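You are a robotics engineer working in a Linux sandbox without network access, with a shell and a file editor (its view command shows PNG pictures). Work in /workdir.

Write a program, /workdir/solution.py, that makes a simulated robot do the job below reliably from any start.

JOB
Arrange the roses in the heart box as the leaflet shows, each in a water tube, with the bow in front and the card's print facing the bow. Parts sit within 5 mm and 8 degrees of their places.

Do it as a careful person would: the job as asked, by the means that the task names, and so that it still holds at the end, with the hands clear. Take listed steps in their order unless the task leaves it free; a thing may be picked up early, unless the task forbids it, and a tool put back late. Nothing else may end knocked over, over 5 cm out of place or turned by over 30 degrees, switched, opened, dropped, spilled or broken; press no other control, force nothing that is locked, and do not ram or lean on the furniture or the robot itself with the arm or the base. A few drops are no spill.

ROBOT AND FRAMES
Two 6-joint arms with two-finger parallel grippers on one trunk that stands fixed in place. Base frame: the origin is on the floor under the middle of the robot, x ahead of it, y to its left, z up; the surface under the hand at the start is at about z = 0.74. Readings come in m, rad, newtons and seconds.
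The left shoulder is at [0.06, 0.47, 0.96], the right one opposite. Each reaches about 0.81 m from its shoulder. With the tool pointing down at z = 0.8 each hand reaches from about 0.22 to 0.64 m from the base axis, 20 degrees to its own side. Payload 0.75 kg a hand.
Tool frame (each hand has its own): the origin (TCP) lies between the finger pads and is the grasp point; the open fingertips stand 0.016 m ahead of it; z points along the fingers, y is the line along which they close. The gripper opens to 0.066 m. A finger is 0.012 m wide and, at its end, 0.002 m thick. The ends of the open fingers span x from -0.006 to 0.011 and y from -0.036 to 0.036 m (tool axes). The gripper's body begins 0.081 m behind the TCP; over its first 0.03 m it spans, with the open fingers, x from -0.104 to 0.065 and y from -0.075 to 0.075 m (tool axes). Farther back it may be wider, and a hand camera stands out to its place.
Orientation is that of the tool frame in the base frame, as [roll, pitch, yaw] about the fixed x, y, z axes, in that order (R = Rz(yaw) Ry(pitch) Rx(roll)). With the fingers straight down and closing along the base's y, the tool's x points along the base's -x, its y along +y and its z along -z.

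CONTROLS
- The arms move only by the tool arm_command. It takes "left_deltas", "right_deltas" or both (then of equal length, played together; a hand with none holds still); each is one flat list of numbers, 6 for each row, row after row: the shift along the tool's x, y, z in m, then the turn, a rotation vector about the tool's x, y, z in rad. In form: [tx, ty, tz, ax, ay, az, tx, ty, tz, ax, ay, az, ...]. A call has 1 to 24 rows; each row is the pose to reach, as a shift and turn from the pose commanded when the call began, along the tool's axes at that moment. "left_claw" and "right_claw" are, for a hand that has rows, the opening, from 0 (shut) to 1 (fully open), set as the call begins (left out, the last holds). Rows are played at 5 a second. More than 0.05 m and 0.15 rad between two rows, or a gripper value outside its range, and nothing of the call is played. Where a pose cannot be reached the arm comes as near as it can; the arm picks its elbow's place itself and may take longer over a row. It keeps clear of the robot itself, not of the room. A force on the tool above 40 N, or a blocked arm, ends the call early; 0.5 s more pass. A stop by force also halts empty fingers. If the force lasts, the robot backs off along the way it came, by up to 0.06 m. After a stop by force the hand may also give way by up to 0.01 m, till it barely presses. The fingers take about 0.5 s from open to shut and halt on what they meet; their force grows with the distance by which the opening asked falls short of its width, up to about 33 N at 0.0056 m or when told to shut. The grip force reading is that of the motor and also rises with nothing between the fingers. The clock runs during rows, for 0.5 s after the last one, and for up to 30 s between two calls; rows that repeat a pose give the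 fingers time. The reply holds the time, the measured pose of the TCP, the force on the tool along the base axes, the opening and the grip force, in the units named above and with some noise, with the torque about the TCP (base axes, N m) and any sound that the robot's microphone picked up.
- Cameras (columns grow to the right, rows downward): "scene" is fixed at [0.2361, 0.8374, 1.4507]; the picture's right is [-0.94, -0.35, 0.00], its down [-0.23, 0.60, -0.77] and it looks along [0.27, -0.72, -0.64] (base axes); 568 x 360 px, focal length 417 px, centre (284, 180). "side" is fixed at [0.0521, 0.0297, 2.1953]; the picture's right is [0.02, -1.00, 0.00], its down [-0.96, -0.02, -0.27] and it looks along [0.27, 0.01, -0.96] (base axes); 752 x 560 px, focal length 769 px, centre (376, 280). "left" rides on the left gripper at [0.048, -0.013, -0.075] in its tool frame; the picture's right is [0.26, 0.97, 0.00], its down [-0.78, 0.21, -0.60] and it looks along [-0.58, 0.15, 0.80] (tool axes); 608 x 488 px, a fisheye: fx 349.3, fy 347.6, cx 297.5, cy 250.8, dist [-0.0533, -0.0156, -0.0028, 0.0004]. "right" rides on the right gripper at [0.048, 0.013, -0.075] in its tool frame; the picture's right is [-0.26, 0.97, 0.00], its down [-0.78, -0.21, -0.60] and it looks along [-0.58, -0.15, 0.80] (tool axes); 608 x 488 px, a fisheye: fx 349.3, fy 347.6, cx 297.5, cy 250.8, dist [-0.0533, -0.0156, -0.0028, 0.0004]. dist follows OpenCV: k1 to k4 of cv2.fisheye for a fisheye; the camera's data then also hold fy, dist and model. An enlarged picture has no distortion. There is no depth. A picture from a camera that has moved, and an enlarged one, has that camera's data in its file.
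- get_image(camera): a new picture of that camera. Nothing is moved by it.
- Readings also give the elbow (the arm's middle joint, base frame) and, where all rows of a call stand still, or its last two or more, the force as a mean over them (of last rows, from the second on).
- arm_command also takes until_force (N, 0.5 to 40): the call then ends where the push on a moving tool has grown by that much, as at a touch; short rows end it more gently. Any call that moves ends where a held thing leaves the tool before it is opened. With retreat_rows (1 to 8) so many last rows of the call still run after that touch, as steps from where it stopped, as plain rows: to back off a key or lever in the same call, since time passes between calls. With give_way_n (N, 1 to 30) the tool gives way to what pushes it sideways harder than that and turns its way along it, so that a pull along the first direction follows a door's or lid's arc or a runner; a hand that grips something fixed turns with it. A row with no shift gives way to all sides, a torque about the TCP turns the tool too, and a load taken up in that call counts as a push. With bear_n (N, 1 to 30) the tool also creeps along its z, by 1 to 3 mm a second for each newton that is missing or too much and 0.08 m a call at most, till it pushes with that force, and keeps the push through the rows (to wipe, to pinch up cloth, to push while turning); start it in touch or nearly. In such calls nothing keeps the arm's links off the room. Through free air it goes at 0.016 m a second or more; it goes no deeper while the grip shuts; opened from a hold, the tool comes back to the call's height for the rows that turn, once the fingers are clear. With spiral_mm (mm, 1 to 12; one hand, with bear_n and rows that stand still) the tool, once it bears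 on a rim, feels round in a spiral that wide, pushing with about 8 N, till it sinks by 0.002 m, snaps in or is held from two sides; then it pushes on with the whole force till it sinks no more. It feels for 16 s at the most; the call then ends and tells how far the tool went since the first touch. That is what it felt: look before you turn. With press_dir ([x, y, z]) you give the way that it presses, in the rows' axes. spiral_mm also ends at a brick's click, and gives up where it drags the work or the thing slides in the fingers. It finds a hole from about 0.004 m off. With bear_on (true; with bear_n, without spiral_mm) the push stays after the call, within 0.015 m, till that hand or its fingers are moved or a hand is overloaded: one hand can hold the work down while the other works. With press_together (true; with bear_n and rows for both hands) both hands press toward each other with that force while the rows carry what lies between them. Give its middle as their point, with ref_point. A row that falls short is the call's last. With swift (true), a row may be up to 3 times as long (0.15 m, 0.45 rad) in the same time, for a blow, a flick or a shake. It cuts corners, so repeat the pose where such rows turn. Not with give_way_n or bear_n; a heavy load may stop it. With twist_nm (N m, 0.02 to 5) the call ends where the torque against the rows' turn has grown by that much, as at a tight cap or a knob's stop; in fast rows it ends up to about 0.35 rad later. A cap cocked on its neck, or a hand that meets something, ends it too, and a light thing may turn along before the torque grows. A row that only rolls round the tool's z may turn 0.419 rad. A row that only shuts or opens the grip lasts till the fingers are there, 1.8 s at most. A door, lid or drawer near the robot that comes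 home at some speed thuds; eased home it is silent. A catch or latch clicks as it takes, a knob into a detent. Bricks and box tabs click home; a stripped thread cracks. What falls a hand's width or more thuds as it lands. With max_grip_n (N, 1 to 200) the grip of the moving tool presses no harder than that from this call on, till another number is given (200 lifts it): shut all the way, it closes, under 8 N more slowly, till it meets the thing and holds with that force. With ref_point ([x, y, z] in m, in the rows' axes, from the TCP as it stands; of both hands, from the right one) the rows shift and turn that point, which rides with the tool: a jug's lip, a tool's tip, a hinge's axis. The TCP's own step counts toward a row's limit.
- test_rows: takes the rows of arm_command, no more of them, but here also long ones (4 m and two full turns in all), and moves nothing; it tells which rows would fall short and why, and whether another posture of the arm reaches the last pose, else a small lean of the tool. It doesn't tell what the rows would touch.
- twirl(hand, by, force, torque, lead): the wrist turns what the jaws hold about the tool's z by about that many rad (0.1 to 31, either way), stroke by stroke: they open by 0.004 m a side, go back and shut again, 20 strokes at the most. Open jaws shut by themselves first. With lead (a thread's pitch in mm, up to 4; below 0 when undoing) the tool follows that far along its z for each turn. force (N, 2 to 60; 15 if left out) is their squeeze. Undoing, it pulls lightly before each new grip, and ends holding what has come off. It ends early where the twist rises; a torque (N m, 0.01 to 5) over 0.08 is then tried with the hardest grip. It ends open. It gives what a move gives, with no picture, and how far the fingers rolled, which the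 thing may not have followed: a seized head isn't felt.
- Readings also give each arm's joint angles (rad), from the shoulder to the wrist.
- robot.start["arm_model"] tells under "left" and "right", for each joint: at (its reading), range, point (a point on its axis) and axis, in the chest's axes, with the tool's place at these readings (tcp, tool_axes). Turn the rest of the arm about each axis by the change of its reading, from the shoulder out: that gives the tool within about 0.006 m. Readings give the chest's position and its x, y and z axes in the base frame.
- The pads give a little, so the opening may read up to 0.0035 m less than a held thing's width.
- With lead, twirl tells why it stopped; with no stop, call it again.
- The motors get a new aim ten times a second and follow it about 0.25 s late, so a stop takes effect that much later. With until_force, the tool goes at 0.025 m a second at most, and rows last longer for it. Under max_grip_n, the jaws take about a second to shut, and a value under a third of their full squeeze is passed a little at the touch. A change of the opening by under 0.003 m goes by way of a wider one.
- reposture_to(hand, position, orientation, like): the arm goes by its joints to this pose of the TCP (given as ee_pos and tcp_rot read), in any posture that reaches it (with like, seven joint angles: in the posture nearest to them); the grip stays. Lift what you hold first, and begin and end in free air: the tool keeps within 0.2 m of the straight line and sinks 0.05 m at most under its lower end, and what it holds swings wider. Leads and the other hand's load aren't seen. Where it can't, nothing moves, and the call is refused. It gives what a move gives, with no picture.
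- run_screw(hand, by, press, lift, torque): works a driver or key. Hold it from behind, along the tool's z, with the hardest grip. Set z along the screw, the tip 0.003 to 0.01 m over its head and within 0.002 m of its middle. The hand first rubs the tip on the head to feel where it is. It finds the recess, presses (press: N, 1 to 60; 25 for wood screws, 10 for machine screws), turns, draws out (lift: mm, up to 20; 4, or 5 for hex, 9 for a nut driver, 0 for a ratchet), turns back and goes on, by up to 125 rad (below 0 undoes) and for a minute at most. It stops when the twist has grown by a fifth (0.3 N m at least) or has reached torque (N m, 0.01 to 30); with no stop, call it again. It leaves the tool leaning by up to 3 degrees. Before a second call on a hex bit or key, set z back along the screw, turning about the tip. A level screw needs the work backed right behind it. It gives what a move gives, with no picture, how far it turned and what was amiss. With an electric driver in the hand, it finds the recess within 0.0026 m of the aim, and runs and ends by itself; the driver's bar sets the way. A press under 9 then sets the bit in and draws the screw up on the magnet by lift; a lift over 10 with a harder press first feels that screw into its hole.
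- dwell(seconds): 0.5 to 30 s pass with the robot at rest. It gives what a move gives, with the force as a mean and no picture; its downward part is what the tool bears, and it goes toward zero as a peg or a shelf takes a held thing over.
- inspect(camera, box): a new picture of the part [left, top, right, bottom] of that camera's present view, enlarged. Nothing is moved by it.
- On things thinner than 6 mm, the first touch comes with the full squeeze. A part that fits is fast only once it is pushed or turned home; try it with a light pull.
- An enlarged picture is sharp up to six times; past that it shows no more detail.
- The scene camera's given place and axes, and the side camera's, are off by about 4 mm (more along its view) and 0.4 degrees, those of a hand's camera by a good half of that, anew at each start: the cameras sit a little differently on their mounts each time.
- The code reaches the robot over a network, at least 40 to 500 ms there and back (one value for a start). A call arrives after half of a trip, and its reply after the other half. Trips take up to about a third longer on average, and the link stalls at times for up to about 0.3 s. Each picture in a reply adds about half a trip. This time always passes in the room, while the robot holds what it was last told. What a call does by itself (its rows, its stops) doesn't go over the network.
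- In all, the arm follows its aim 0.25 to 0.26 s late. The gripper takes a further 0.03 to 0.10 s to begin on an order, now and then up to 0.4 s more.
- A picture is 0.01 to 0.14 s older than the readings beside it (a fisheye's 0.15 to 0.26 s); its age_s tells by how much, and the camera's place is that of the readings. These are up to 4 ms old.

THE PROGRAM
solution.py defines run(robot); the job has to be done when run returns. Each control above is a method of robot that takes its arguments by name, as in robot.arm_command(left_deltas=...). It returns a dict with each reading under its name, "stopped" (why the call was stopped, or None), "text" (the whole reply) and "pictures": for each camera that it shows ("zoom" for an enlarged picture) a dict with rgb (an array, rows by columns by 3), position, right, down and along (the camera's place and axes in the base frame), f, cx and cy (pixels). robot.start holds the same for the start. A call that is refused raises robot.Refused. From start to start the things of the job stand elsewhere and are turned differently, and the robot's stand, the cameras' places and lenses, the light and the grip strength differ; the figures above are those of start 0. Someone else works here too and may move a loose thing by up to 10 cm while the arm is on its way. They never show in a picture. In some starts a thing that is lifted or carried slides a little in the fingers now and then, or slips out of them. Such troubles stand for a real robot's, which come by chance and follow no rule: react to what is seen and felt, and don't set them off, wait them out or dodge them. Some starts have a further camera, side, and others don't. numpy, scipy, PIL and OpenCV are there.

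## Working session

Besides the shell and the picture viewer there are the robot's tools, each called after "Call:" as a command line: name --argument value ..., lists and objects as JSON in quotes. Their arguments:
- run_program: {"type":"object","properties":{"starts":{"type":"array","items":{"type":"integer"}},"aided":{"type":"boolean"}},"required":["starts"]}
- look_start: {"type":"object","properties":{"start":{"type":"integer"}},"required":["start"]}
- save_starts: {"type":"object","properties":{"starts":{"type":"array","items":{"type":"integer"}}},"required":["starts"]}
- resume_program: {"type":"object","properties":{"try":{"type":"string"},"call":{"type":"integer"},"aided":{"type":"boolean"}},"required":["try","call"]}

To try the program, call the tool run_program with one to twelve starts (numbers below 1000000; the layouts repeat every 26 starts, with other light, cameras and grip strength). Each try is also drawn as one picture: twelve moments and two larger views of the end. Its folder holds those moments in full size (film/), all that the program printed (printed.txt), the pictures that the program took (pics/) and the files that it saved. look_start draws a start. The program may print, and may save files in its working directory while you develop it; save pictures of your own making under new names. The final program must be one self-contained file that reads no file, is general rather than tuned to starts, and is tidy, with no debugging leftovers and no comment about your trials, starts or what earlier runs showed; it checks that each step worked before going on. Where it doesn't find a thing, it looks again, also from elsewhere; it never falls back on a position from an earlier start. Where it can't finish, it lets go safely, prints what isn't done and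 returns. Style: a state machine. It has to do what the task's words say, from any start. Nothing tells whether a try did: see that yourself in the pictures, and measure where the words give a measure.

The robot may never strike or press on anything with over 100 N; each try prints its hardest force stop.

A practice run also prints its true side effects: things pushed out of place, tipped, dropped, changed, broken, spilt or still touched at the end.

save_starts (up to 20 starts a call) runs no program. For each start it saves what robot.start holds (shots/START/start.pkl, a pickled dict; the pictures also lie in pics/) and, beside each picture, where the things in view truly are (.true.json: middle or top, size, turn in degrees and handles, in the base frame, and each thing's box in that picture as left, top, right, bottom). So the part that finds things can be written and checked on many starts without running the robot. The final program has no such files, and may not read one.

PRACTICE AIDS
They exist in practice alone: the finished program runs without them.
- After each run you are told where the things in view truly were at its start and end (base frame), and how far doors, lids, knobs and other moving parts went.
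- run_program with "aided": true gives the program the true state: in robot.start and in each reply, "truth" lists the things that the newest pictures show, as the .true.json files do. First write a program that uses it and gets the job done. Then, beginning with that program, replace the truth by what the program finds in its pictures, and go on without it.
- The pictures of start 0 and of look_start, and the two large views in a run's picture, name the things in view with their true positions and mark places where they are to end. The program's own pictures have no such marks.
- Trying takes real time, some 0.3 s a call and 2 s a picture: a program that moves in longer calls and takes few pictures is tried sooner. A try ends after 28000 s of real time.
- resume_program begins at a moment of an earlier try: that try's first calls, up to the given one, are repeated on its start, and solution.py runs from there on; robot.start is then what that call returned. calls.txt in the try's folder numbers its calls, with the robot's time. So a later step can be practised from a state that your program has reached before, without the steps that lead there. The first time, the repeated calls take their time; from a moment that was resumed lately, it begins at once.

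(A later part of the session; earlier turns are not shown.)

```bash
cd /workdir && cat src/a_geometry.py src/a_parts.py
```

```text
from collections import Counter, namedtuple
from dataclasses import dataclass
from functools import cached_property
from itertools import chain, product
from typing import Callable

import numpy as np
import cv2
from scipy import ndimage
from scipy.optimize import least_squares
from scipy.spatial.transform import Rotation

MM = 1e-3
DEG = np.pi / 180
TABLE = 0.74
UP = np.array([0.0, 0.0, 1.0])
inv = np.linalg.inv
norm = np.linalg.norm


class Trouble(Exception):
    """A step did not come off."""


# ---------------------------------------------------------------- poses

def frame(shift=(0, 0, 0), turn=(0, 0, 0)):
    pose = np.eye(4)
    pose[:3, :3] = cv2.Rodrigues(np.array(turn, float))[0]
    pose[:3, 3] = shift
    return pose


def twist(pose):
    return np.r_[pose[:3, 3], Rotation.from_matrix(pose[:3, :3]).as_rotvec()]


def flat(x, y, yaw=0.0, z=TABLE):
    return frame((x, y, z), (0, 0, yaw))


def carry(pose, points):
    return np.asarray(points) @ pose[:3, :3].T + pose[:3, 3]


def shifted(pose, shift):
    return frame(shift) @ pose


def at_height(pose, z):
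    return shifted(pose, UP * (z - pose[2, 3]))


def raised(pose, height):
    return pose @ frame(UP * height)


def spun(pose, angle):
    return pose @ frame(turn=UP * angle)


def heading(vector):
    return np.arctan2(vector[1], vector[0])


def wrap(angle, period=2 * np.pi):
    return (angle + period / 2) % period - period / 2


def unit(vector):
    return vector / (norm(vector, axis=-1, keepdims=True) + 1e-12)


def swing(start, end):
    """The smallest turn that takes one direction to another."""
    axis = np.cross(start, end)
    return unit(axis) * np.arctan2(norm(axis), np.dot(start, end))


def tool_pose(point, yaw=0.0, tilt=0.0):
    """Fingers down, the camera facing `yaw`, the fingertips swung that way by `tilt`."""
    return frame(point, (0, 0, yaw)) @ frame(turn=(0, np.pi - tilt, 0))


def level(pose, z=TABLE):
    return flat(*pose[:2, 3], heading(pose[:, 0]), z)
# ---------------------------------------------------------------- the shapes of the parts

def circle(radius, z, centre=(0, 0), count=24):
    angle = np.arange(count) * 2 * np.pi / count
    return np.column_stack([centre[0] + radius * np.cos(angle), centre[1] + radius * np.sin(angle), np.full(count, z)])


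def cylinder(radius, low, high, centre=(0, 0)):
    return np.vstack([circle(radius, low, centre), circle(radius, high, centre)])


def rectangle(half_x, half_y, z):
    return np.array([[half_x, half_y, z], [-half_x, half_y, z], [-half_x, -half_y, z], [half_x, -half_y, z]])


def block(half_x, half_y, low, high):
    return np.vstack([rectangle(half_x, half_y, low), rectangle(half_x, half_y, high)])


def heart(radius, z, spacing=6 * MM):
    """A heart's outline about the middle socket; x runs from the point to the cleft."""
    angle = np.linspace(-np.arcsin(LOBE[1] / radius), 135 * DEG, 40)
    lobe = np.column_stack([LOBE[0] + radius * np.cos(angle), LOBE[1] + radius * np.sin(angle), np.full(40, z)])
    point = [LOBE[0] - LOBE[1] - radius * np.sqrt(2), 0, z]
    return resample(np.vstack([lobe, point, lobe[:0:-1] * [1, -1, 1]]), spacing)


def finger_solids(gap):
    """Slices of both fingers, in the tool's frame."""
    cuts = [np.array([[x * MM, gap / 2 + y * MM, z * MM] for x in across for y in through]) for z, across, through in FINGER]
    return [np.vstack(pair) * [1, side, 1] for side in (1, -1) for pair in zip(cuts, cuts[1:])]


def tube_solids(foot, hidden=0.0):
    """A tube from `hidden` above its foot up."""
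    body = cylinder(7.6 * MM, max(hidden, 5 * MM), 65 * MM)
    return [np.vstack([circle(5 * MM, hidden), body]) + foot, cylinder(9.65 * MM, 65 * MM, 75 * MM) + foot]


def stick_solid(length, hidden=0.0):
    """A pick's pointed stick, hanging from the origin."""
    return np.vstack([rectangle(MM, MM, hidden - length), block(3 * MM, 3 * MM, max(hidden, 5 * MM) - length, 0)])


def stalk_solid(tip, hidden=0.0):
    return np.vstack([circle(1.5 * MM, hidden), cylinder(3 * MM, max(hidden, 5 * MM), 77 * MM)]) + tip


def bloom_solid(tip, margin=0.0):
    return np.vstack([circle(radius * MM + margin, z * MM) for z, radius in BLOOM]) + tip


FINGER = [(15, (-2, 9), (-0.5, 2)), (-20, (-13.5, 16), (3, 17)), (-45, (-23, 21), (5, 29)), (-56, (-28, 28), (6, 35)),
          (-75, (-28, 28), (6, 38))]
FINGER_LINES = [((6.5, 32.77, 14.5), (-0.5, 32.63, 14.1), 8), ((9.4, 35.72, 12.3), (15.84, 49.85, -20), 16),
                ((-1.77, 32.89, 11.3), (-20.55, 38.25, -40), 20)]
GRIPPER = np.array(list(product((-104, 65), (-75, 75), (-81, -111)))) * MM
DECK_FRONT, DECK_TOP = 0.183, 0.833  # of the deck on which the arms stand
BLOOM = [(79, 4), (89, 14), (113, 25), (116, 25), (123, 12)]
LOBE = np.array([0.9, 46.8]) * MM
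SOCKETS = np.array([[0, 0, 0], [-1, -1, 0], [-1, 1, 0], [1, -1, 0], [1, 1, 0], [0, -2, 0], [0, 2, 0], [-2, 0, 0]]) * 38.89 * MM
CLEFT_SOCKET, POINT_SOCKET = np.array([[32.5, 0, 54], [-119.5, 0, 54]]) * MM
BOX_FLOOR, SOCKET_RIM, CAP_TOP, BOX_RIM = 4 * MM, 44 * MM, 82 * MM, 86 * MM
TUBE_RACK = np.array([47, 95, 28]) * MM
TUBE_HOLES = np.array([[x, y, 8] for x in (-24, 24) for y in (72, 24, -24, -72)]) * MM
ROSE_RACK = np.array([101, 101, 48]) * MM
ROSE_HOLES = np.array([[x, y, 8] for x in (-80, 0, 80) for y in (-80, 0, 80)]) * MM
PICK_BLOCK = np.array([21.5, 61.5, 38]) * MM
BOW_HOLE, HOLDER_HOLE = np.array([[0, -40, 10], [0, 39, 10]]) * MM
CARD_BLOCK = np.array([30, 18, 20]) * MM
CARD_SOLID, CARD_MIDDLE = block(37.5 * MM, 0.6 * MM, -25 * MM, 25 * MM), 33 * MM
CLIP = np.vstack([rectangle(3 * MM, 14 * MM, -10 * MM), rectangle(4.1 * MM, 14 * MM, 10 * MM)])
BOW_KNOT = np.vstack([block(6.7 * MM, 6.7 * MM, -9 * MM, 0), rectangle(4 * MM, 4 * MM, 3.5 * MM)])
BOW_LOOP = np.array([[x, side * y, z] for x, y in ((6, 1.3), (20, 6.7), (26, 6.8), (30, 5.5), (31.8, 2))
                     for side in (1, -1) for z in (x / 30 - 9.7, 0.43 * x - 1)]) * MM
```

```bash
cd /workdir && cat src/b_arm.py src/b_vision.py
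```

```text
# ---------------------------------------------------------------- an arm

class Arm:
    """One arm with its camera. Poses are true ones: the joints' zero errors are taken out."""

    UPPER, CROOK, FORE, HAND = 0.3, 0.0595, 0.3, 0.1998
    STRETCH = 0.59
    SPAN = 66 * MM

    def __init__(self, robot, name):
        self.robot, self.name = robot, name
        self.shoulder = np.add(robot.start["chest position"], robot.start["arm_model"][name]["point"][1])
        self.senses = np.array([-1, 1, 1, -1, 1, -1] if name == "left" else [1] * 6)
        self.note(robot.start)
        self.command = self.read
        self.zero = np.zeros(6)
        self.trim = np.zeros(6)
        self.camera = robot.start["pictures"][name]
        self.mount = self.given_mount = inv(self.read) @ camera_pose(self.camera)
        self.gains = np.ones(3)
        self.knows_fingers = False

    def note(self, reply):
        self.read = frame(reply[self.name + "_ee_pos"], Rotation.from_euler("xyz", reply[self.name + "_tcp_rot"]).as_rotvec())
        self.gap = reply[self.name + "_finger_gap"]

    def joints(self, pose):
        wrist = self.wrist(pose)
        upper, crook = np.hypot(self.UPPER, self.CROOK), np.arctan2(self.CROOK, self.UPPER)
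        bend = np.arccos(np.clip((wrist @ wrist - upper ** 2 - self.FORE ** 2) / (2 * upper * self.FORE), -1, 1))
        lift = np.arctan2(norm(wrist[:2]), wrist[2]) - np.arctan2(self.FORE * np.sin(bend), upper + self.FORE * np.cos(bend))
        forearm = Rotation.from_euler("ZY", [heading(wrist), lift + bend])
        return np.r_[heading(wrist), lift - crook, bend + crook, (forearm.inv() * Rotation.from_matrix(pose[:3, :3])).as_euler("ZYZ")]

    def forward(self, q):
        return (frame(self.shoulder, (0, 0, q[0])) @ frame(turn=(0, q[1], 0)) @ frame((self.CROOK, 0, self.UPPER), (0, q[2], 0))
                @ frame((0, 0, self.FORE), (0, 0, q[3])) @ frame(turn=(0, q[4], 0)) @ frame((0, 0, self.HAND), (0, 0, q[5])))

    def wrist(self, pose):
        return pose[:3, 3] - self.HAND * pose[:3, 2] - self.shoulder

    def corrected(self, read):
        return self.forward(self.joints(read) + self.zero)

    @property
    def pose(self):
        return self.corrected(self.read)

    def bearing(self, point):
        return heading(point[:2] - self.shoulder[:2])

    def reaches(self, pose):
        return norm(self.wrist(pose)) <= self.STRETCH and self.joints(pose)[1] < 1.19

    def leaned(self, pose, angle, about=None):
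        """The pose with the wrist leaning toward the shoulder."""
        about = pose[:3, 3] if about is None else about
        return frame(about, unit(np.cross(about - self.shoulder, UP)) * angle) @ shifted(pose, -about)

    def within_reach(self, pose):
        for _ in range(60):
            if not self.reaches(pose):
                pose = self.leaned(pose, DEG)
        return pose

    def line(self, start, end, speed, ease):
        """Poses along a straight line, with the wrist turning the way that its joints allow."""
        first, last = self.joints(start), self.joints(end)
        length = norm((end - start)[:3, 3])
        turn = max(abs(last - first)[3:].max(), norm(twist(inv(start) @ end)[3:]))
        marks = list(np.linspace(0, 1, int(max(length / (0.2 * speed), turn / 0.13)) + 2)[1:])
        span = max(length, 0.2 * turn)
        if ease and span / len(marks) > 8 * MM:
            marks.insert(-1, 1 - 3 * MM / span)
        for mark in marks:
            pose, straight = self.forward(first + mark * (last - first)), start + mark * (end - start)
            pose = frame(turn=swing(pose[:3, 2], straight[:3, 2])) @ pose
            pose[:3, 3] = straight[:3, 3]
            yield pose

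    def play(self, poses, **options):
        """Sends poses as rows."""
        fine = []
        for start, end in zip([self.command] + poses, poses):
            step = twist(inv(start) @ end)
            count = int(max(norm(step[:3]) / 0.048, norm(step[3:]) / 0.145)) + 1
            fine += [start @ frame(step[:3] * k / count, step[3:] * k / count) for k in range(1, count + 1)]
        for first in range(0, len(fine), 24):
            batch = fine[first:first + 24]
            rows = np.ravel([twist(inv(self.command) @ pose) for pose in batch]).tolist()
            reply = self.robot.arm_command(**{self.name + "_deltas": rows}, **options)
            self.note(reply)
            self.command = batch[-1]
            if reply["stopped"] or "out of reach" in reply["text"]:
                self.command = self.read
                raise Trouble(f"the {self.name} arm stopped: {reply['stopped'] or 'out of reach'}")

    def regain(self):
        """In free air, gives the arm its usual posture and a command that is known exactly."""
        pose = self.command = self.within_reach(self.read)
        self.note(self.robot.reposture_to(hand=self.name, position=pose[:3, 3].tolist(),
                                          orientation=Rotation.from_matrix(pose[:3, :3]).as_euler("xyz").tolist(),
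                                          like=np.insert(self.joints(pose) * self.senses, 2, 0).tolist()))
        self.trim[:] = 0

    def lags(self, q):
        """How far the joints rest behind their command, by sag and friction, after turning back and after turning on."""
        reach, slope = norm(self.wrist(self.forward(q))[:2]), q[1] + q[2]
        sag = [0, 4.8 - 52 * reach, -8 * np.sin(slope), 11.5 * np.sin(slope) * np.sin(q[3]) * np.sin(q[4]),
               -11.5 * (np.cos(slope) * np.sin(q[4]) + np.sin(slope) * np.cos(q[3]) * np.cos(q[4])), 0]
        return (sag + np.outer([-1, 1], [2.6, 0.6 + 31 * reach, 6.5, 2.8, 3, 2.9])) * 1e-3 + self.trim

    def move(self, *targets, speed=0.22, free=True, **options):
        """Goes through the targets, leading each joint by its lag; in free air it learns what is left of that nearby."""
        path = [self.pose]
        for target in targets:
            path += self.line(path[-1], target, speed, target is targets[-1])
        self.trim *= np.exp(-norm((path[-1] - path[0])[:3, 3]) / 0.1)
        aim, rest, way, poses = self.joints(self.command), self.joints(self.read), np.zeros(6), []
        for pose in path[1:]:
            goal = self.joints(pose) - self.zero
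            lags = self.lags(goal)
            moves = (abs(goal - rest) > 1e-3) | ((goal - rest) * way > 0)
            way, rest = np.where(moves, np.sign(goal - rest), way), np.where(moves, goal, rest)
            aim = np.where(moves, goal + np.where(way > 0, lags[1], lags[0]), np.clip(aim, *(rest + lags)))
            poses.append(self.forward(aim))
        self.play(poses, **options)
        if free:
            self.trim = np.clip(self.trim + 0.4 * abs(way) * (rest - self.joints(self.read)), -0.01, 0.01)

    def settle(self, target, tolerance=1.3 * MM):
        for _ in range(4):
            if norm((self.pose - target)[:3, 3] * [1, 1, 0.7]) > tolerance:
                self.move(target, speed=0.03)

    def opening(self, gap):
        return {self.name + "_claw": min(gap / self.SPAN, 1.0)}

    def grip(self, gap, rows=3, **options):
        self.play([self.command] * rows, **self.opening(gap), **options)

    def look(self, points=None, margin=15 * MM):
        """The camera's picture, or an enlarged one of some points."""
        if points is None:
            return View(self, self.robot.get_image(camera=self.name)["pictures"][self.name])
        whole = View(self, self.camera, self.read)
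        pixels = whole.project(np.array(points))
        half = np.clip(np.ptp(pixels, axis=0).max() / 2 + margin * whole.scale(np.mean(points, 0)), 45, 240)
        centre = np.clip((pixels.min(0) + pixels.max(0)) / 2, half, whole.size - half)
        box = [int(edge) for edge in np.r_[centre - half, centre + half]]
        return View(self, self.robot.inspect(camera=self.name, box=box)["pictures"]["zoom"])
# ---------------------------------------------------------------- pictures

class View:
    """A picture of a hand's camera, placed by that arm's present calibration."""

    def __init__(self, arm, picture, read=None):
        self.arm, self.gap, self.picture, self.raw = arm, arm.gap, picture, picture["rgb"]
        self.read = camera_pose(picture) @ inv(arm.given_mount) if read is None else read
        self.focal = np.array([picture["f"], picture.get("fy", picture["f"])])
        self.centre = np.array([picture["cx"], picture["cy"]]) - 0.5
        self.lens = picture["dist"] if picture.get("model") == "fisheye" else None
        self.size = np.array(self.raw.shape[1::-1])
        self.tool = self.arm.corrected(self.read)
        self.pose = self.tool @ self.arm.mount
        self.eye = self.pose[:3, 3]

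    def again(self):
        """The same picture under the arm's newest calibration."""
        view = View(self.arm, self.picture)
        view.gap = self.gap
        return view

    def bend(self, angle):
        return 1 + sum(k * angle ** (2 * i + 2) for i, k in enumerate(self.lens))

    def project(self, points):
        local = (points - self.eye) @ self.pose[:3, :3]
        if self.lens is None:
            return local[..., :2] / np.maximum(local[..., 2:], MM) * self.focal + self.centre
        radius = norm(local[..., :2], axis=-1, keepdims=True) + 1e-12
        angle = np.minimum(np.arctan2(radius, local[..., 2:]), 1.4)
        return local[..., :2] * (angle * self.bend(angle) / radius) * self.focal + self.centre

    def rays(self, pixels):
        plane = (np.asarray(pixels, float) - self.centre) / self.focal
        if self.lens is not None:
            angle = radius = np.clip(norm(plane, axis=-1, keepdims=True), 1e-9, 1.15)
            for _ in range(12):
                angle = radius / self.bend(angle)
            plane = unit(plane) * np.tan(angle)
        return unit(np.concatenate([plane, np.ones_like(plane[..., :1])], -1)) @ self.pose[:3, :3].T

    def on_level(self, pixels, z):
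        rays = self.rays(pixels)
        return self.eye + rays * (z - self.eye[2]) / np.minimum(rays[..., 2:], -0.02)

    def scale(self, point):
        """Pixels to the metre at a point."""
        return self.focal[0] / norm(point - self.eye)

    def cover(self, solids):
        """The pixels that convex solids cover."""
        mask = np.zeros(self.raw.shape[:2], np.uint8)
        for solid in solids:
            pixels = np.clip(self.project(solid), -9e3, 9e3).round().astype(np.int32)
            cv2.fillConvexPoly(mask, cv2.convexHull(pixels), 1)
        return mask

    @cached_property
    def clear(self):
        """1 where neither a finger nor the lens's rim hides the room."""
        hidden = self.cover(carry(self.tool, part) for part in finger_solids(self.gap))
        if self.lens is not None:
            rows, columns = np.indices(hidden.shape)
            hidden[np.hypot(columns - self.centre[0], rows - self.centre[1]) > 0.93 * self.focal[0]] = 1
        return 1 - cv2.dilate(hidden, disc(3 if self.arm.knows_fingers else 14)).astype(np.float32)

    @cached_property
    def rgb(self):
        return cv2.GaussianBlur(self.raw * self.arm.gains.astype(np.float32), (0, 0), 0.7)

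    def blend(self, *weights):
        return self.rgb @ np.float32(weights) / (self.rgb.sum(2) + 45)

    @cached_property
    def colour(self):
        return np.log(self.rgb + 20)

    @cached_property
    def light(self):
        return np.log(self.rgb.mean(2) + 20)

    @cached_property
    def dark(self):
        value = np.log(self.rgb.max(2) + 20)
        return np.clip((np.median(value[self.clear > 0]) - value) / 0.55, 0, 1)

    @cached_property
    def green(self):
        return np.clip(np.minimum(self.blend(-6, 6, 0), self.blend(0, 12, -12)), 0, 1)

    @cached_property
    def leafy(self):
        """Nearness to the yellowish green of a stalk; above 0 on it."""
        rgb = cv2.GaussianBlur(self.rgb, (0, 0), 1.3) + 6
        return np.clip(0.45 - 5 * norm(rgb / rgb.sum(2, keepdims=True) - np.float32([0.335, 0.435, 0.23]), axis=2), -0.15, 0.3)

    @cached_property
    def gold(self):
        return np.clip(np.minimum(self.blend(-12, 21, -9), self.blend(8, -3, -5)), 0, 1)

    @cached_property
    def rosy(self):
        return np.clip(np.minimum(self.blend(7, -15, 8), self.blend(10, -10, 0)), 0, 1)

    @cached_property
    def warm(self):
        return np.clip(self.blend(5, 0, -5), 0, 1)

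    @cached_property
    def yellow(self):
        return self.blend(0, 5, -5)


def camera_pose(picture):
    axes = np.array([picture["right"], picture["down"], picture["along"]]).T
    return frame(picture["position"], Rotation.from_matrix(axes).as_rotvec())


def disc(radius):
    reach = int(radius)
    return (np.hypot(*np.mgrid[-reach:reach + 1, -reach:reach + 1]) <= radius).astype(np.uint8)


def sample(image, pixels, outside=cv2.BORDER_CONSTANT):
    spots = np.float32(pixels)
    if spots.ndim == 2:
        return sample(image, spots[:, None], outside)[:, 0] if len(spots) else np.zeros(0)
    return cv2.remap(image, spots, None, cv2.INTER_LINEAR, borderMode=outside)


class Plan:
    """A square of the table as seen from straight above: rows along x, columns along y."""

    def __init__(self, centre, half, step, reach=np.inf):
        self.step = step
        ticks = np.arange(-half, half + step / 2, step)
        self.xy = np.dstack(np.meshgrid(centre[0] + ticks, centre[1] + ticks, indexing="ij"))
        self.beyond = norm(self.xy - centre[:2], axis=2) > reach

    def level(self, view, image, z):
        """The image laid on the level z, and where that is in sight."""
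        pixels = view.project(np.dstack([self.xy, np.full(self.xy.shape[:2], z)]))
        return sample(image, pixels, cv2.BORDER_REPLICATE), sample(view.clear, pixels)

    def mean(self, image, outer, inner=0.0):
        """Means over a disc or ring about each cell."""
        reach = int(outer / self.step) + 1
        radius = np.hypot(*np.mgrid[-reach:reach + 1, -reach:reach + 1])
        kernel = np.clip(outer / self.step - radius + 0.5, 0, 1)
        if inner:
            kernel -= np.clip(inner / self.step - radius + 0.5, 0, 1)
        return cv2.filter2D(image, -1, np.float32(kernel / kernel.sum()))

    def contrast(self, image, seen, limit):
        """How far each cell stands out from what is round it."""
        around = self.mean(image * seen, 18 * MM) / (self.mean(seen, 18 * MM) + 1e-3)
        return self.mean(np.clip(image - around, -limit, limit) * seen, 3 * MM)

    def footprint(self, view, image, height):
        """Where an upright block may stand whose colour the image marks: from -0.5 (not) to 0.5."""
        levels = [self.level(view, image, TABLE + z) for z in (0, height)]
        return self.mean(np.min([np.clip(2 * value - 0.9, -0.5, 0.5) * seen for value, seen in levels], 0), 3 * MM)

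    def search(self, layers, yaws):
        """Where a pattern scores best. A layer is a score map and the pattern's points on it."""
        best = (-np.inf, None)
        size = len(self.xy)
        rim = int(max(norm(points[:, :2], axis=1).max() for _, points in layers) / self.step) + 2
        padded = [np.pad(score, rim) for score, _ in layers]
        for yaw in yaws:
            total = np.float32(-1e3) * self.beyond
            for score, (_, points) in zip(padded, layers):
                for i, j in (carry(flat(0, 0, yaw), points)[:, :2] / self.step).round().astype(int) + rim:
                    total += score[i:i + size, j:j + size]
            if total.max() > best[0]:
                best = total.max(), flat(*self.xy.reshape(-1, 2)[total.argmax()], yaw)
        return best[0] / sum(len(points) for _, points in layers), best[1]


# ---------------------------------------------------------------- fitting shapes to edges

Edges = namedtuple("Edges", "view image points normals")
Fit = namedtuple("Fit", "pose support count information")


def loop_edges(view, image, pose, loop):
    """The edge points of a closed curve, inside which the image is high."""
    pixels = view.project(carry(pose, loop))
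    along = unit(np.roll(pixels, -1, 0) - np.roll(pixels, 1, 0))
    normals = along[:, ::-1] * [1, -1]
    return Edges(view, image, loop, normals * np.sign(np.sum(normals * (pixels - pixels.mean(0)))))


def line_edges(view, image, pose, start, end, count):
    points = np.linspace(start, end, count)
    along = unit(np.gradient(view.project(carry(pose, points)), axis=0))
    return Edges(view, image, points, along[:, ::-1] * [1, -1])


def outline_edges(view, image, pose, solids, spacing=2 * MM):
    """The silhouette of a body made of convex solids, inside which the image is high."""
    eye = carry(inv(pose), view.eye)
    facing = frame(turn=swing(UP, unit(np.vstack(solids).mean(0) - eye)))[:3, :3]

    def picture(points):
        local = (points - eye) @ facing
        return np.float32(1e3 * local[:, :2] / local[:, 2:])

    hulls = [solid[cv2.convexHull(picture(solid), returnPoints=False)[:, 0]] for solid in solids]
    parts = []
    for hull in hulls:
        edges = loop_edges(view, image, pose, resample(hull, spacing))
        for other in (picture(other) for other in hulls if other is not hull):
            edges = only(edges, [cv2.pointPolygonTest(other, spot, True) < -3 for spot in picture(edges.points).tolist()])
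        parts.append(edges)
    return Edges(view, image, np.vstack([e.points for e in parts]), np.vstack([e.normals for e in parts]))


def resample(loop, spacing):
    loop = np.vstack([loop, loop[:1]])
    length = np.r_[0, np.cumsum(norm(np.diff(loop, axis=0), axis=1))]
    marks = np.linspace(0, length[-1], max(8, int(length[-1] / spacing)), endpoint=False)
    return np.column_stack([np.interp(marks, length, column) for column in loop.T])


def only(edges, keep):
    keep = np.array(keep, bool)
    return edges._replace(points=edges.points[keep], normals=edges.normals[keep])


def unhidden(edges, pose, hidden):
    return only(edges, sample(np.float32(hidden), edges.view.project(carry(pose, edges.points))) < 0.1)


def match_edges(edges, pose, reach, behind_fingers):
    """Looks across each edge point for the steepest fall of the image; gives the pixel and a weight."""
    view = edges.view
    pixels = view.project(carry(pose, edges.points))
    keep = np.all((pixels > 3) & (pixels < view.size - 4), axis=1)
    if behind_fingers:
        keep &= sample(view.clear, pixels) > 0.9
    edges, pixels = only(edges, keep), pixels[keep]
    if not keep.any():
        return edges, pixels, np.zeros(0)
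    grain = np.sqrt(view.focal[0] / 350)
    count = int(max(2 * reach * view.scale(carry(pose, edges.points.mean(0))) / grain, 3)) + 4
    steps = np.arange(-count, count + 1) * grain / 2
    values = sample(edges.image, pixels[:, None] + edges.normals[:, None] * steps[:, None], cv2.BORDER_REPLICATE)
    fall = -2 * ndimage.gaussian_filter1d(values, 1.5, axis=1, order=1, mode="nearest")
    if fall.ndim == 3:
        fall = norm(fall, axis=2)
    peak = (fall[:, 3:-3] >= fall[:, 2:-4]) & (fall[:, 3:-3] > fall[:, 4:-2])
    best = 3 + np.argmax(peak * (np.sqrt(np.maximum(fall, 0)) * (1 - 0.5 * abs(steps / steps[-1])))[:, 3:-3], axis=1)
    rows = np.arange(len(best))
    before, top, after = (fall[rows, best + k] for k in (-1, 0, 1))
    between = np.clip((after - before) / (2 * (2 * top - before - after) + 1e-9), -0.5, 0.5)
    found = pixels + edges.normals * (steps[best] + between * grain / 2)[:, None]
    return edges, found, np.clip(top / 0.04 - 0.25, 0, 1) * peak[rows, best - 3]


def fit_shape(shape, guess, slack, reaches=(5 * MM, 3 * MM, 1.5 * MM), behind_fingers=True):
    """Moves a pose till the edges shape(pose) lie on those of the pictures.

    slack is how far the guess may be off, as shifts and turns in its own axes.
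    """
    slack = np.array(slack, float)
    free = np.flatnonzero(slack)
    state = np.zeros(6)
    support, count, information = 0.0, 0, np.zeros((6, 6))

    def posed(state):
        return guess @ frame(state[:3], state[3:])

    for reach in reaches:
        matches = [match_edges(edges, posed(state), reach, behind_fingers) for edges in shape(posed(state))]
        matches = [match for match in matches if len(match[2])]
        if not matches:
            return Fit(guess, 0.0, 0, information)
        strength = np.concatenate([weights for _, _, weights in matches])
        pixel = np.concatenate([np.full(len(w), 1 / e.view.scale(carry(guess, e.points.mean(0)))) for e, _, w in matches])

        def misses(state):
            pose = posed(state)
            return pixel * np.concatenate([np.sum((e.view.project(carry(pose, e.points)) - found) * e.normals, 1)
                                           for e, found, _ in matches])

        noise = np.hypot(pixel, 0.3 * MM)
        for width in (1.0, 0.5, 0.25, 0.2):
            miss = misses(state)
            slope = np.column_stack([(misses(state + 1e-5 * np.eye(6)[k]) - miss) / 1e-5 for k in free])
            weights = strength / (1 + (miss / np.maximum(width * reach, 0.7 * pixel)) ** 2) ** 2 / noise ** 2
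            information[np.ix_(free, free)] = slope.T @ (slope * weights[:, None])
            state[free] -= np.linalg.solve(information[np.ix_(free, free)] + np.diag(slack[free] ** -2),
                                           slope.T @ (weights * miss) + state[free] / slack[free] ** 2)
        support, count = np.mean(strength * (abs(misses(state)) < 1.5 * noise)), len(strength)
    return Fit(posed(state), support, count, information)


def best_fit(shape, guesses, slack, **options):
    """The best supported fit from several guesses; a plainly good one ends the search."""
    fits = []
    for guess in guesses:
        fits.append(fit_shape(shape, guess, slack, **options))
        if fits[-1].support > 0.85 and fits[-1].count >= 24:
            break
    return max(fits, key=lambda fit: fit.support * np.sqrt(fit.count))


def around(pose, step, steps=2):
    """Poses on a grid about a pose, the nearest first."""
    shifts = sorted(product(range(-steps, steps + 1), range(-steps, steps + 1), [0]), key=norm)
    return [pose @ frame(np.multiply(shift, step)) for shift in shifts if norm(shift) <= steps]
```

```bash
cd /workdir && cat src/c_find.py src/c_small.py src/d_calibrate.py
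```

```text
# ---------------------------------------------------------------- what the things on the table look like

LOOSE = np.r_[[20 * MM] * 3, [4 * DEG] * 3]
ON_TABLE = np.r_[10 * MM, 10 * MM, 2 * MM, 0, 0, 4 * DEG]
WIDE = np.array([7, 5, 3, 1.5]) * MM


def finger_edges(view, image, pose):
    return [line_edges(view, image, pose, np.multiply(start, mirror), np.multiply(end, mirror), count)
            for start, end, count in FINGER_LINES for mirror in ([MM, MM, MM], [MM, -MM, MM])]


def visible(edges, pose, solids):
    """The edges that the solids do not hide."""
    hidden = edges[0].view.cover(carry(pose, solid) for solid in solids)
    return [unhidden(part, pose, hidden) for part in edges]


def wood_edges(view, pose, size, load):
    outline = outline_edges(view, view.warm, pose, [block(size[0], size[1], 0, size[2])], size.max() / 15)
    return visible([outline], pose, load)


def full_rack_edges(view, pose):
    tubes = [solid for hole in TUBE_HOLES for solid in tube_solids(hole, 20 * MM)]
    return [outline_edges(view, view.green, pose, tubes, 4 * MM)] + rack_edges(view, pose)


def rack_edges(view, pose):
    return wood_edges(view, pose, TUBE_RACK, [cylinder(12 * MM, 20 * MM, 77 * MM) + hole for hole in TUBE_HOLES])


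def rose_rack_edges(view, pose):
    return wood_edges(view, pose, ROSE_RACK, [bloom_solid(hole, 4 * MM) for hole in ROSE_HOLES])


def pick_block_edges(view, pose):
    load = [block(10 * MM, 36 * MM, 85 * MM, 115 * MM) + BOW_HOLE, block(6 * MM, 17 * MM, 125 * MM, 150 * MM) + HOLDER_HOLE]
    return wood_edges(view, pose, PICK_BLOCK, load)


def card_block_edges(view, pose):
    card = outline_edges(view, view.colour, pose, [CARD_SOLID + UP * CARD_MIDDLE], 3 * MM)
    return wood_edges(view, pose, CARD_BLOCK, [block(39 * MM, 2 * MM, 15 * MM, 60 * MM)]) + [only(card, card.points[:, 2] > CARD_BLOCK[2])]


def socket_edges(view, pose):
    return [loop_edges(view, -view.light, pose, circle(7.95 * MM, 37.8 * MM, socket, 16)) for socket in SOCKETS]


def insert_edges(view, pose):
    plate = loop_edges(view, view.light, pose, heart(65.5 * MM, 3 * MM, 4 * MM))
    return socket_edges(view, pose) + visible([plate], pose, [cylinder(13 * MM, 0, 42 * MM, socket) for socket in SOCKETS])


def box_edges(view, pose):
    """The rim: its inner edge where the wall's outside faces the camera, else its outer edge."""
    edges = []
    for radius, side in ((67.3 * MM, 1), (70.3 * MM, -1)):
        rim = heart(radius, BOX_RIM, 4 * MM)
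        outward = np.cross(unit(np.roll(rim, -1, 0) - np.roll(rim, 1, 0)), UP)
        facing = np.sum(outward * unit(carry(inv(pose), view.eye) - rim), 1)
        edges.append(only(loop_edges(view, -view.light, pose, rim), side * facing > 0.03))
    return edges


def wood_layers(plan, view, size):
    wood = plan.footprint(view, view.warm, size[2])
    return [(sign * wood, resample(rectangle(*(size[:2] - sign * 5 * MM), 0), size[:2].sum() / 8)) for sign in (1, -1)]


def spot_full_rack(view, plan):
    layers = []
    for height in (45 * MM, 60 * MM, 77 * MM):
        green = np.prod(plan.level(view, view.green, TABLE + height), 0)
        layers.append((plan.mean(green, 6 * MM) - plan.mean(green, 22 * MM, 12 * MM), TUBE_HOLES))
    return [plan.search(layers, np.arange(-90, 90, 3) * DEG)]


def spot_rack(view, plan):
    return [plan.search(wood_layers(plan, view, TUBE_RACK), np.arange(-90, 90, 3) * DEG)]


def spot_rose_rack(view, plan):
    return [plan.search(wood_layers(plan, view, ROSE_RACK), np.arange(-45, 45, 2) * DEG)]


def spot_pick_block(view, plan):
    layers = wood_layers(plan, view, PICK_BLOCK)
    for hole, height in ((BOW_HOLE, 113 * MM), (HOLDER_HOLE, 145 * MM)):
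        gold = plan.mean(np.prod(plan.level(view, view.gold, TABLE + height), 0), 4 * MM)
        layers.append((2 * np.minimum(gold, 0.4), hole + np.outer([-1, 0, 1], [0, 9 * MM, 0])))
    return [plan.search(layers, np.arange(0, 360, 4) * DEG)]


def spot_card_block(view, plan):
    return [plan.search(wood_layers(plan, view, CARD_BLOCK), np.arange(first, first + 45, 5) * DEG) for first in range(-180, 0, 45)]


def spot_insert(view, plan):
    light, seen = plan.level(view, view.light, TABLE + 39 * MM)
    holes = np.clip(plan.mean(light, 14 * MM, 9 * MM) - plan.mean(light, 6 * MM), -0.2, 0.3) * (plan.mean(seen, 14 * MM) > 0.95)
    white = plan.contrast(*plan.level(view, view.light, TABLE + 3 * MM), 0.1)
    layers = [(3 * holes, SOCKETS), (white, heart(60 * MM, 0, 18 * MM)), (-white, heart(71 * MM, 0, 20 * MM))]
    return [plan.search(layers, np.arange(first, first + 90, 4) * DEG) for first in range(0, 360, 90)]


def spot_box(view, plan):
    white = 3 * plan.contrast(*plan.level(view, view.light, TABLE + BOX_RIM), 0.15) - plan.footprint(view, view.dark, BOX_RIM)
    layers = [(-white, heart(62 * MM, 0, 18 * MM)), (white, heart(78 * MM, 0, 20 * MM))]
    return [plan.search(layers, np.arange(first, first + 120, 4) * DEG) for first in (-60, 60, 180)]


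Sight = namedtuple("Sight", "spot edges middle distance score")
SIGHTS = {
    "tubes": Sight(spot_full_rack, full_rack_edges, (0, 0, 0.04), 0.28, 0.3),
    "tube rack": Sight(spot_rack, rack_edges, (0, 0, 0.03), 0.30, 0.2),
    "rose rack": Sight(spot_rose_rack, rose_rack_edges, (0, 0, 0.08), 0.38, 0.2),
    "pick block": Sight(spot_pick_block, pick_block_edges, (0, 0, 0.08), 0.30, 0.3),
    "card block": Sight(spot_card_block, card_block_edges, (0, 0, 0.03), 0.28, 0.25),
    "insert": Sight(spot_insert, insert_edges, (-0.03, 0, 0.02), 0.32, 0.08),
    "box": Sight(spot_box, box_edges, (-0.03, 0, 0.08), 0.33, 0.06),
}


def recognise(view, name, slack=ON_TABLE, near=None, load=()):
    """The best fit of a thing, near a pose or anywhere in a picture, or None. It may bear a load of solids."""
    sight = SIGHTS[name]
    plan = Plan(view.on_level(view.centre * [1, 0.7], TABLE), 0.27, 3 * MM) if near is None else Plan(near[:3, 3], 0.27, 3 * MM, 0.14)
    guesses = [guess for score, guess in sight.spot(view, plan) if score > sight.score] + ([] if near is None else [near])
    fits = [fit_shape(lambda pose: visible(sight.edges(view, pose), pose, load), guess, slack, WIDE) for guess in guesses]
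    return max((fit for fit in fits if fit.support > 0.58 and fit.count > 30), key=lambda fit: fit.support, default=None)
# ---------------------------------------------------------------- the parts that the fingers take

@dataclass(eq=False)
class Part:
    """A part's frame has z up its length; `edges` gives its outline from some height above its tip up."""
    name: str
    length: float  # from the origin down to the tip
    top: float  # from the origin up
    width: float  # between the fingers
    body: list = None
    edges: Callable = None
    play: tuple = None  # how far it may sit off in the fingers, in mm and degrees
    rest: tuple = None  # and how far in its place
    ahead: float = 4 * MM  # of the tool's origin, where it is gripped
    lean: float = 15 * DEG
    force: float = 25

    @property
    def opening(self):
        return self.width + 19 * MM

    def grasp(self, turn=0.0, lean=None, point=(0, 0, 0)):
        """The tool's pose in the part's frame."""
        return tool_pose(point, turn, self.lean if lean is None else lean) @ frame((-2.5 * MM, 0, -self.ahead))

    def ends(self, pose, hidden=0.0):
        return carry(pose, [UP * self.top, UP * (hidden - self.length)])

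    def pointed_edges(self, view, pose, hidden):
        """The outline with its lower end counted several times, since only that shows a swing toward the camera."""
        outline, *others = self.edges(view, pose, hidden)
        down = unit(np.diff(view.project(self.ends(pose)), axis=0)[0])
        end = only(outline, (outline.normals @ down > 0.5) & (outline.points[:, 2] < hidden - self.length + 6 * MM))
        return [outline] + others + [end] * (len(outline.points) // (2 * len(end.points) + 1))


def slack(*sizes):
    """Three shifts in mm and three turns in degrees."""
    return np.multiply(sizes, [MM] * 3 + [DEG] * 3)


def tube_edges(view, pose, hidden):
    top = loop_edges(view, view.colour, pose, circle(9.65 * MM, 75 * MM - TUBE.length))
    return [outline_edges(view, view.green, pose, tube_solids(-UP * TUBE.length, hidden), 1.5 * MM), top]


def stalk_edges(view, pose, hidden):
    outline = outline_edges(view, view.leafy, pose, [stalk_solid(-UP * ROSE.length, hidden)], MM)
    return visible([outline], pose, [bloom_solid(-UP * ROSE.length, 3 * MM)])


def holder_edges(view, pose, hidden):
    return [outline_edges(view, view.yellow, pose, [stick_solid(HOLDER.length, hidden), CLIP], 1.5 * MM)]


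def bow_edges(view, pose, hidden):
    """The loops of a bow that stands in a hole, else its stick."""
    if hidden > 15 * MM:
        outline = outline_edges(view, view.yellow, pose, [BOW_KNOT, BOW_LOOP, BOW_LOOP * [-1, 1, 1]], MM)
        return [only(outline, abs(outline.points[:, 0]) > -2 * outline.points[:, 2])]
    outline = outline_edges(view, view.yellow, pose, [stick_solid(BOW.length, hidden)], 1.2 * MM)
    return visible([outline], pose, [block(36 * MM, 9 * MM, -11 * MM, 9 * MM), block(20 * MM, 7 * MM, -30 * MM, 0)])


def card_edges(view, pose, hidden):
    outline = outline_edges(view, view.colour, pose, [CARD_SOLID], 1.5 * MM)
    return [only(outline, outline.points[:, 2] > hidden - CARD.length - MM)]


INSERT = Part("insert", 33 * MM, 7 * MM, 23 * MM, ahead=6 * MM, force=200)
STAND = Part("card block", 14 * MM, 44 * MM, 35 * MM, ahead=9 * MM)
TUBE = Part("tube", 69 * MM, 6 * MM, 18 * MM, tube_solids(-UP * 69 * MM), tube_edges,
            play=(0, 0.5, 2, 1.5, 4, 0), rest=(0, 1, 5, 0.5, 0, 0), ahead=3 * MM)
HOLDER = Part("card holder", 135 * MM, 10 * MM, 27 * MM, [stick_solid(135 * MM), CLIP], holder_edges,
              play=(0, 0.5, 2, 1.5, 4, 2), rest=(0, 1, 5, 0.5, 0, 3), ahead=5 * MM)
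BOW = Part("bow", 107 * MM, 3 * MM, 13 * MM, [stick_solid(107 * MM)], bow_edges,
           play=(0, 0.3, 0, 1.5, 4, 0), rest=(1, 0, 5, 0, 0.5, 3), ahead=6 * MM, lean=22 * DEG)
ROSE = Part("rose", 109 * MM, 14 * MM, 45 * MM, [stalk_solid(-UP * 109 * MM), bloom_solid(-UP * 109 * MM, 2 * MM)], stalk_edges,
            play=(0, 1.5, 0, 4, 5, 0), lean=18 * DEG, force=8)
CARD = Part("card", 25 * MM, 25 * MM, 1.3 * MM, [CARD_SOLID], card_edges, play=(1, 0.3, 1, 1, 3, 1), rest=(4, 0, 5, 0, 5, 3))


# A mouth's frame has its origin in the middle of its rim.

def socket_mouth(view, pose):
    return [loop_edges(view, -view.light, pose, circle(8 * MM, -2.5 * MM, count=40))]


def square_mouth(view, pose):
    return [loop_edges(view, view.light, pose, resample(rectangle(6.2 * MM, 6.2 * MM, 0), MM)),
            loop_edges(view, -view.light, pose, resample(rectangle(3.3 * MM, 3.3 * MM, -2 * MM), MM))]


def rack_mouth(view, pose):
    return [loop_edges(view, -view.light, pose, circle(8.5 * MM, 0, count=60))]


def cap_mouth(view, pose):
    outline = outline_edges(view, view.green, pose, tube_solids(-UP * 75 * MM, 50 * MM), 1.5 * MM)
    return [only(outline, outline.points[:, 2] > -24 * MM), loop_edges(view, -view.light, pose, circle(3.4 * MM, -4 * MM, count=16))]


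def clip_mouth(view, pose):
    return [outline_edges(view, view.yellow, pose, [CLIP[:, [1, 0, 2]] - UP * 10 * MM], MM)]


# How a part goes into a mouth: how far above it is steered, how deep it is let go, how deep it comes to rest,
# how far from the middle it may seem to enter, and how far aside the tool waits, so that the part does not hide the mouth.
Seat = namedtuple("Seat", "edges hover release depth leeway aside", defaults=[(-6 * MM, 0, 0)])
SOCKET = Seat(socket_mouth, 28 * MM, 18 * MM, 37 * MM, 7 * MM)
SQUARE = Seat(square_mouth, 20 * MM, 25 * MM, 47 * MM, 7 * MM, (-9 * MM, 0, 0))
CAP = Seat(cap_mouth, 25 * MM, 57 * MM, 69 * MM, 6.5 * MM)
RACK_HOLE = Seat(rack_mouth, 25 * MM, 19 * MM, 20 * MM, 13 * MM)
SLOT = Seat(clip_mouth, 30 * MM, 16 * MM, 16 * MM, 6 * MM, (16 * MM, 12 * MM, 0))


def find_mouth(view, mouth, seat, screens):
    """Fits a mouth of which some solids hide a part; None if it is not there."""
    hidden = cv2.dilate(view.cover(screens), disc(4))
    fit = best_fit(lambda pose: [unhidden(edges, pose, hidden) for edges in seat.edges(view, pose)], around(mouth, 4 * MM, 3), slack(4, 4, 0, 0, 0, 0))
    return fit.pose if fit.support > 0.55 and fit.count >= 20 else None


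def leaning(mouth, lean=39 * DEG):
    """A rose at rest in a hole of the tube rack; the mouth's x lies along the diagonal in which it settles."""
    return raised(mouth @ frame((6.3 * MM, 0, 0), (0, lean, 0)), ROSE.length - 15.5 * MM / np.sin(lean))


def find_lean(view, mouth):
    """How far the rose in a hole of the tube rack leans, seen from aside; None if it is not there."""
    above = ROSE.length - 25 * MM
    fit = best_fit(lambda pivot: [edges._replace(points=edges.points + UP * above) for edges in stalk_edges(view, raised(pivot, above), 27 * MM)],
                   [mouth @ frame((6.3 * MM, 0, 0), (0, lean * DEG, 0)) for lean in (39, 47, 31, 55)], slack(0.5, 0.5, 0, 0, 6, 0))
    return np.arccos(fit.pose[2, 2]) if fit.support > 0.55 else None


def tints(view, points):
    """For each colour of a rose, the share of the points that are seen to have it."""
    pixels = view.project(points)
    pixels = pixels[sample(view.clear, pixels) > 0.9]
    if len(pixels) < 0.6 * len(points):
        return Counter()
    red, green, blue = sample(view.rgb, pixels).T + 5
    rosy = sample(view.rosy, pixels)
    return Counter(red=np.mean((rosy > 0.5) & (green < 0.42 * red)), pink=np.mean((rosy > 0.2) & (green >= 0.42 * red)),
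                   white=np.mean((rosy < 0.2) & (blue > 0.72 * red) & (red > 0.85 * green)), stalk=np.mean(sample(view.leafy, pixels) > 0.08))


def patch(radius, z):
    return np.vstack([circle(radius * size, z) for size in (0.4, 0.75, 1)])


def shows_rose(view, rose, colour, hidden):
    """Whether a close picture shows a bloom of that colour there, with a stalk or other blooms below it."""
    foot = tints(view, carry(rose, np.vstack([patch(6 * MM, hidden - ROSE.length + z * MM) for z in range(0, 14, 2)])))
    return tints(view, carry(rose, patch(17 * MM, 7 * MM)))[colour] > 0.7 and (not foot or sum(foot.values()) > 0.05)


def shows_print(view, card):
    spots = np.array([[x, 0, z] for x in range(-28, 29) for z in range(-6, 16)]) * MM
    return np.mean(sample(view.rosy, view.project(carry(card, spots))) > 0.3) > 0.05
# ---------------------------------------------------------------- calibration

def learn_camera(arm, views):
    """Takes the colour cast from the grey of the table, and the camera's seat from where it shows the fingers."""
    pixels = np.vstack([view.raw[view.clear > 0][::9] for view in views]) + 1.0
    casts = np.log(pixels.mean(1, keepdims=True) / pixels)[(pixels.min(1) > 50) & (pixels.max(1) < 245)]
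    cast = np.median(casts, 0)
    for _ in range(8):
        cast = np.average(casts, 0, np.exp(-(norm(casts - cast, axis=1) / 0.05) ** 2) + 1e-9)
    arm.gains = np.exp(cast)
    stack = np.array([view.colour for view in views])
    still, view = np.dstack([stack.mean(0), stack.std(0).sum(2)]), views[0]
    fits = [fit_shape(lambda pose: finger_edges(view, still, pose), view.tool @ frame((x * MM, 0, z * MM)), [2.5 * MM] * 3 + [0] * 3,
                      np.array([4, 3, 2, 1]) * MM, behind_fingers=False) for x in (0, -3, 3) for z in (0, -4, 4)]
    best = max(fits, key=lambda fit: fit.support - 10 * norm((fit.pose - view.tool)[:3, 3]))
    arm.mount, arm.knows_fingers = inv(best.pose) @ view.pose, True
    return best.support


def learn_joints(arms, sightings):
    """Finds the joints' zero errors with which all sightings of a thing agree and put it flat on the table.

    A sighting is the thing's name, the view, and the thing's pose in the tool's frame. Gives the worst miss.
    """
    guesses = {name: level(view.tool @ local) for name, view, local in sightings}
    spread = np.tile([1.2, 0.6, 0.8, 3, 2, 3], len(arms)) * DEG
    middle = frame(UP * 40 * MM)

    def misses(state):
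        for arm, zero in zip(arms, state[:len(spread)].reshape(-1, 6)):
            arm.zero = zero.copy()
        moves = dict(zip(guesses, state[len(spread):].reshape(-1, 3)))
        return np.array([twist(inv(guesses[name] @ flat(*moves[name], 0) @ middle) @ view.arm.corrected(view.read) @ local @ middle)
                         for name, view, local in sightings]) / [0.5 * MM, 0.5 * MM, 0.7 * MM, 0.4 * DEG, 0.4 * DEG, 0.2 * DEG]

    state = np.zeros(len(spread) + 3 * len(guesses))
    for loss in ("linear", "soft_l1"):
        state = least_squares(lambda state: np.r_[misses(state).ravel(), state[:len(spread)] / spread], state,
                              loss=loss, f_scale=2.0, x_scale=0.01, max_nfev=30, ftol=1e-4).x
    return misses(state)
```

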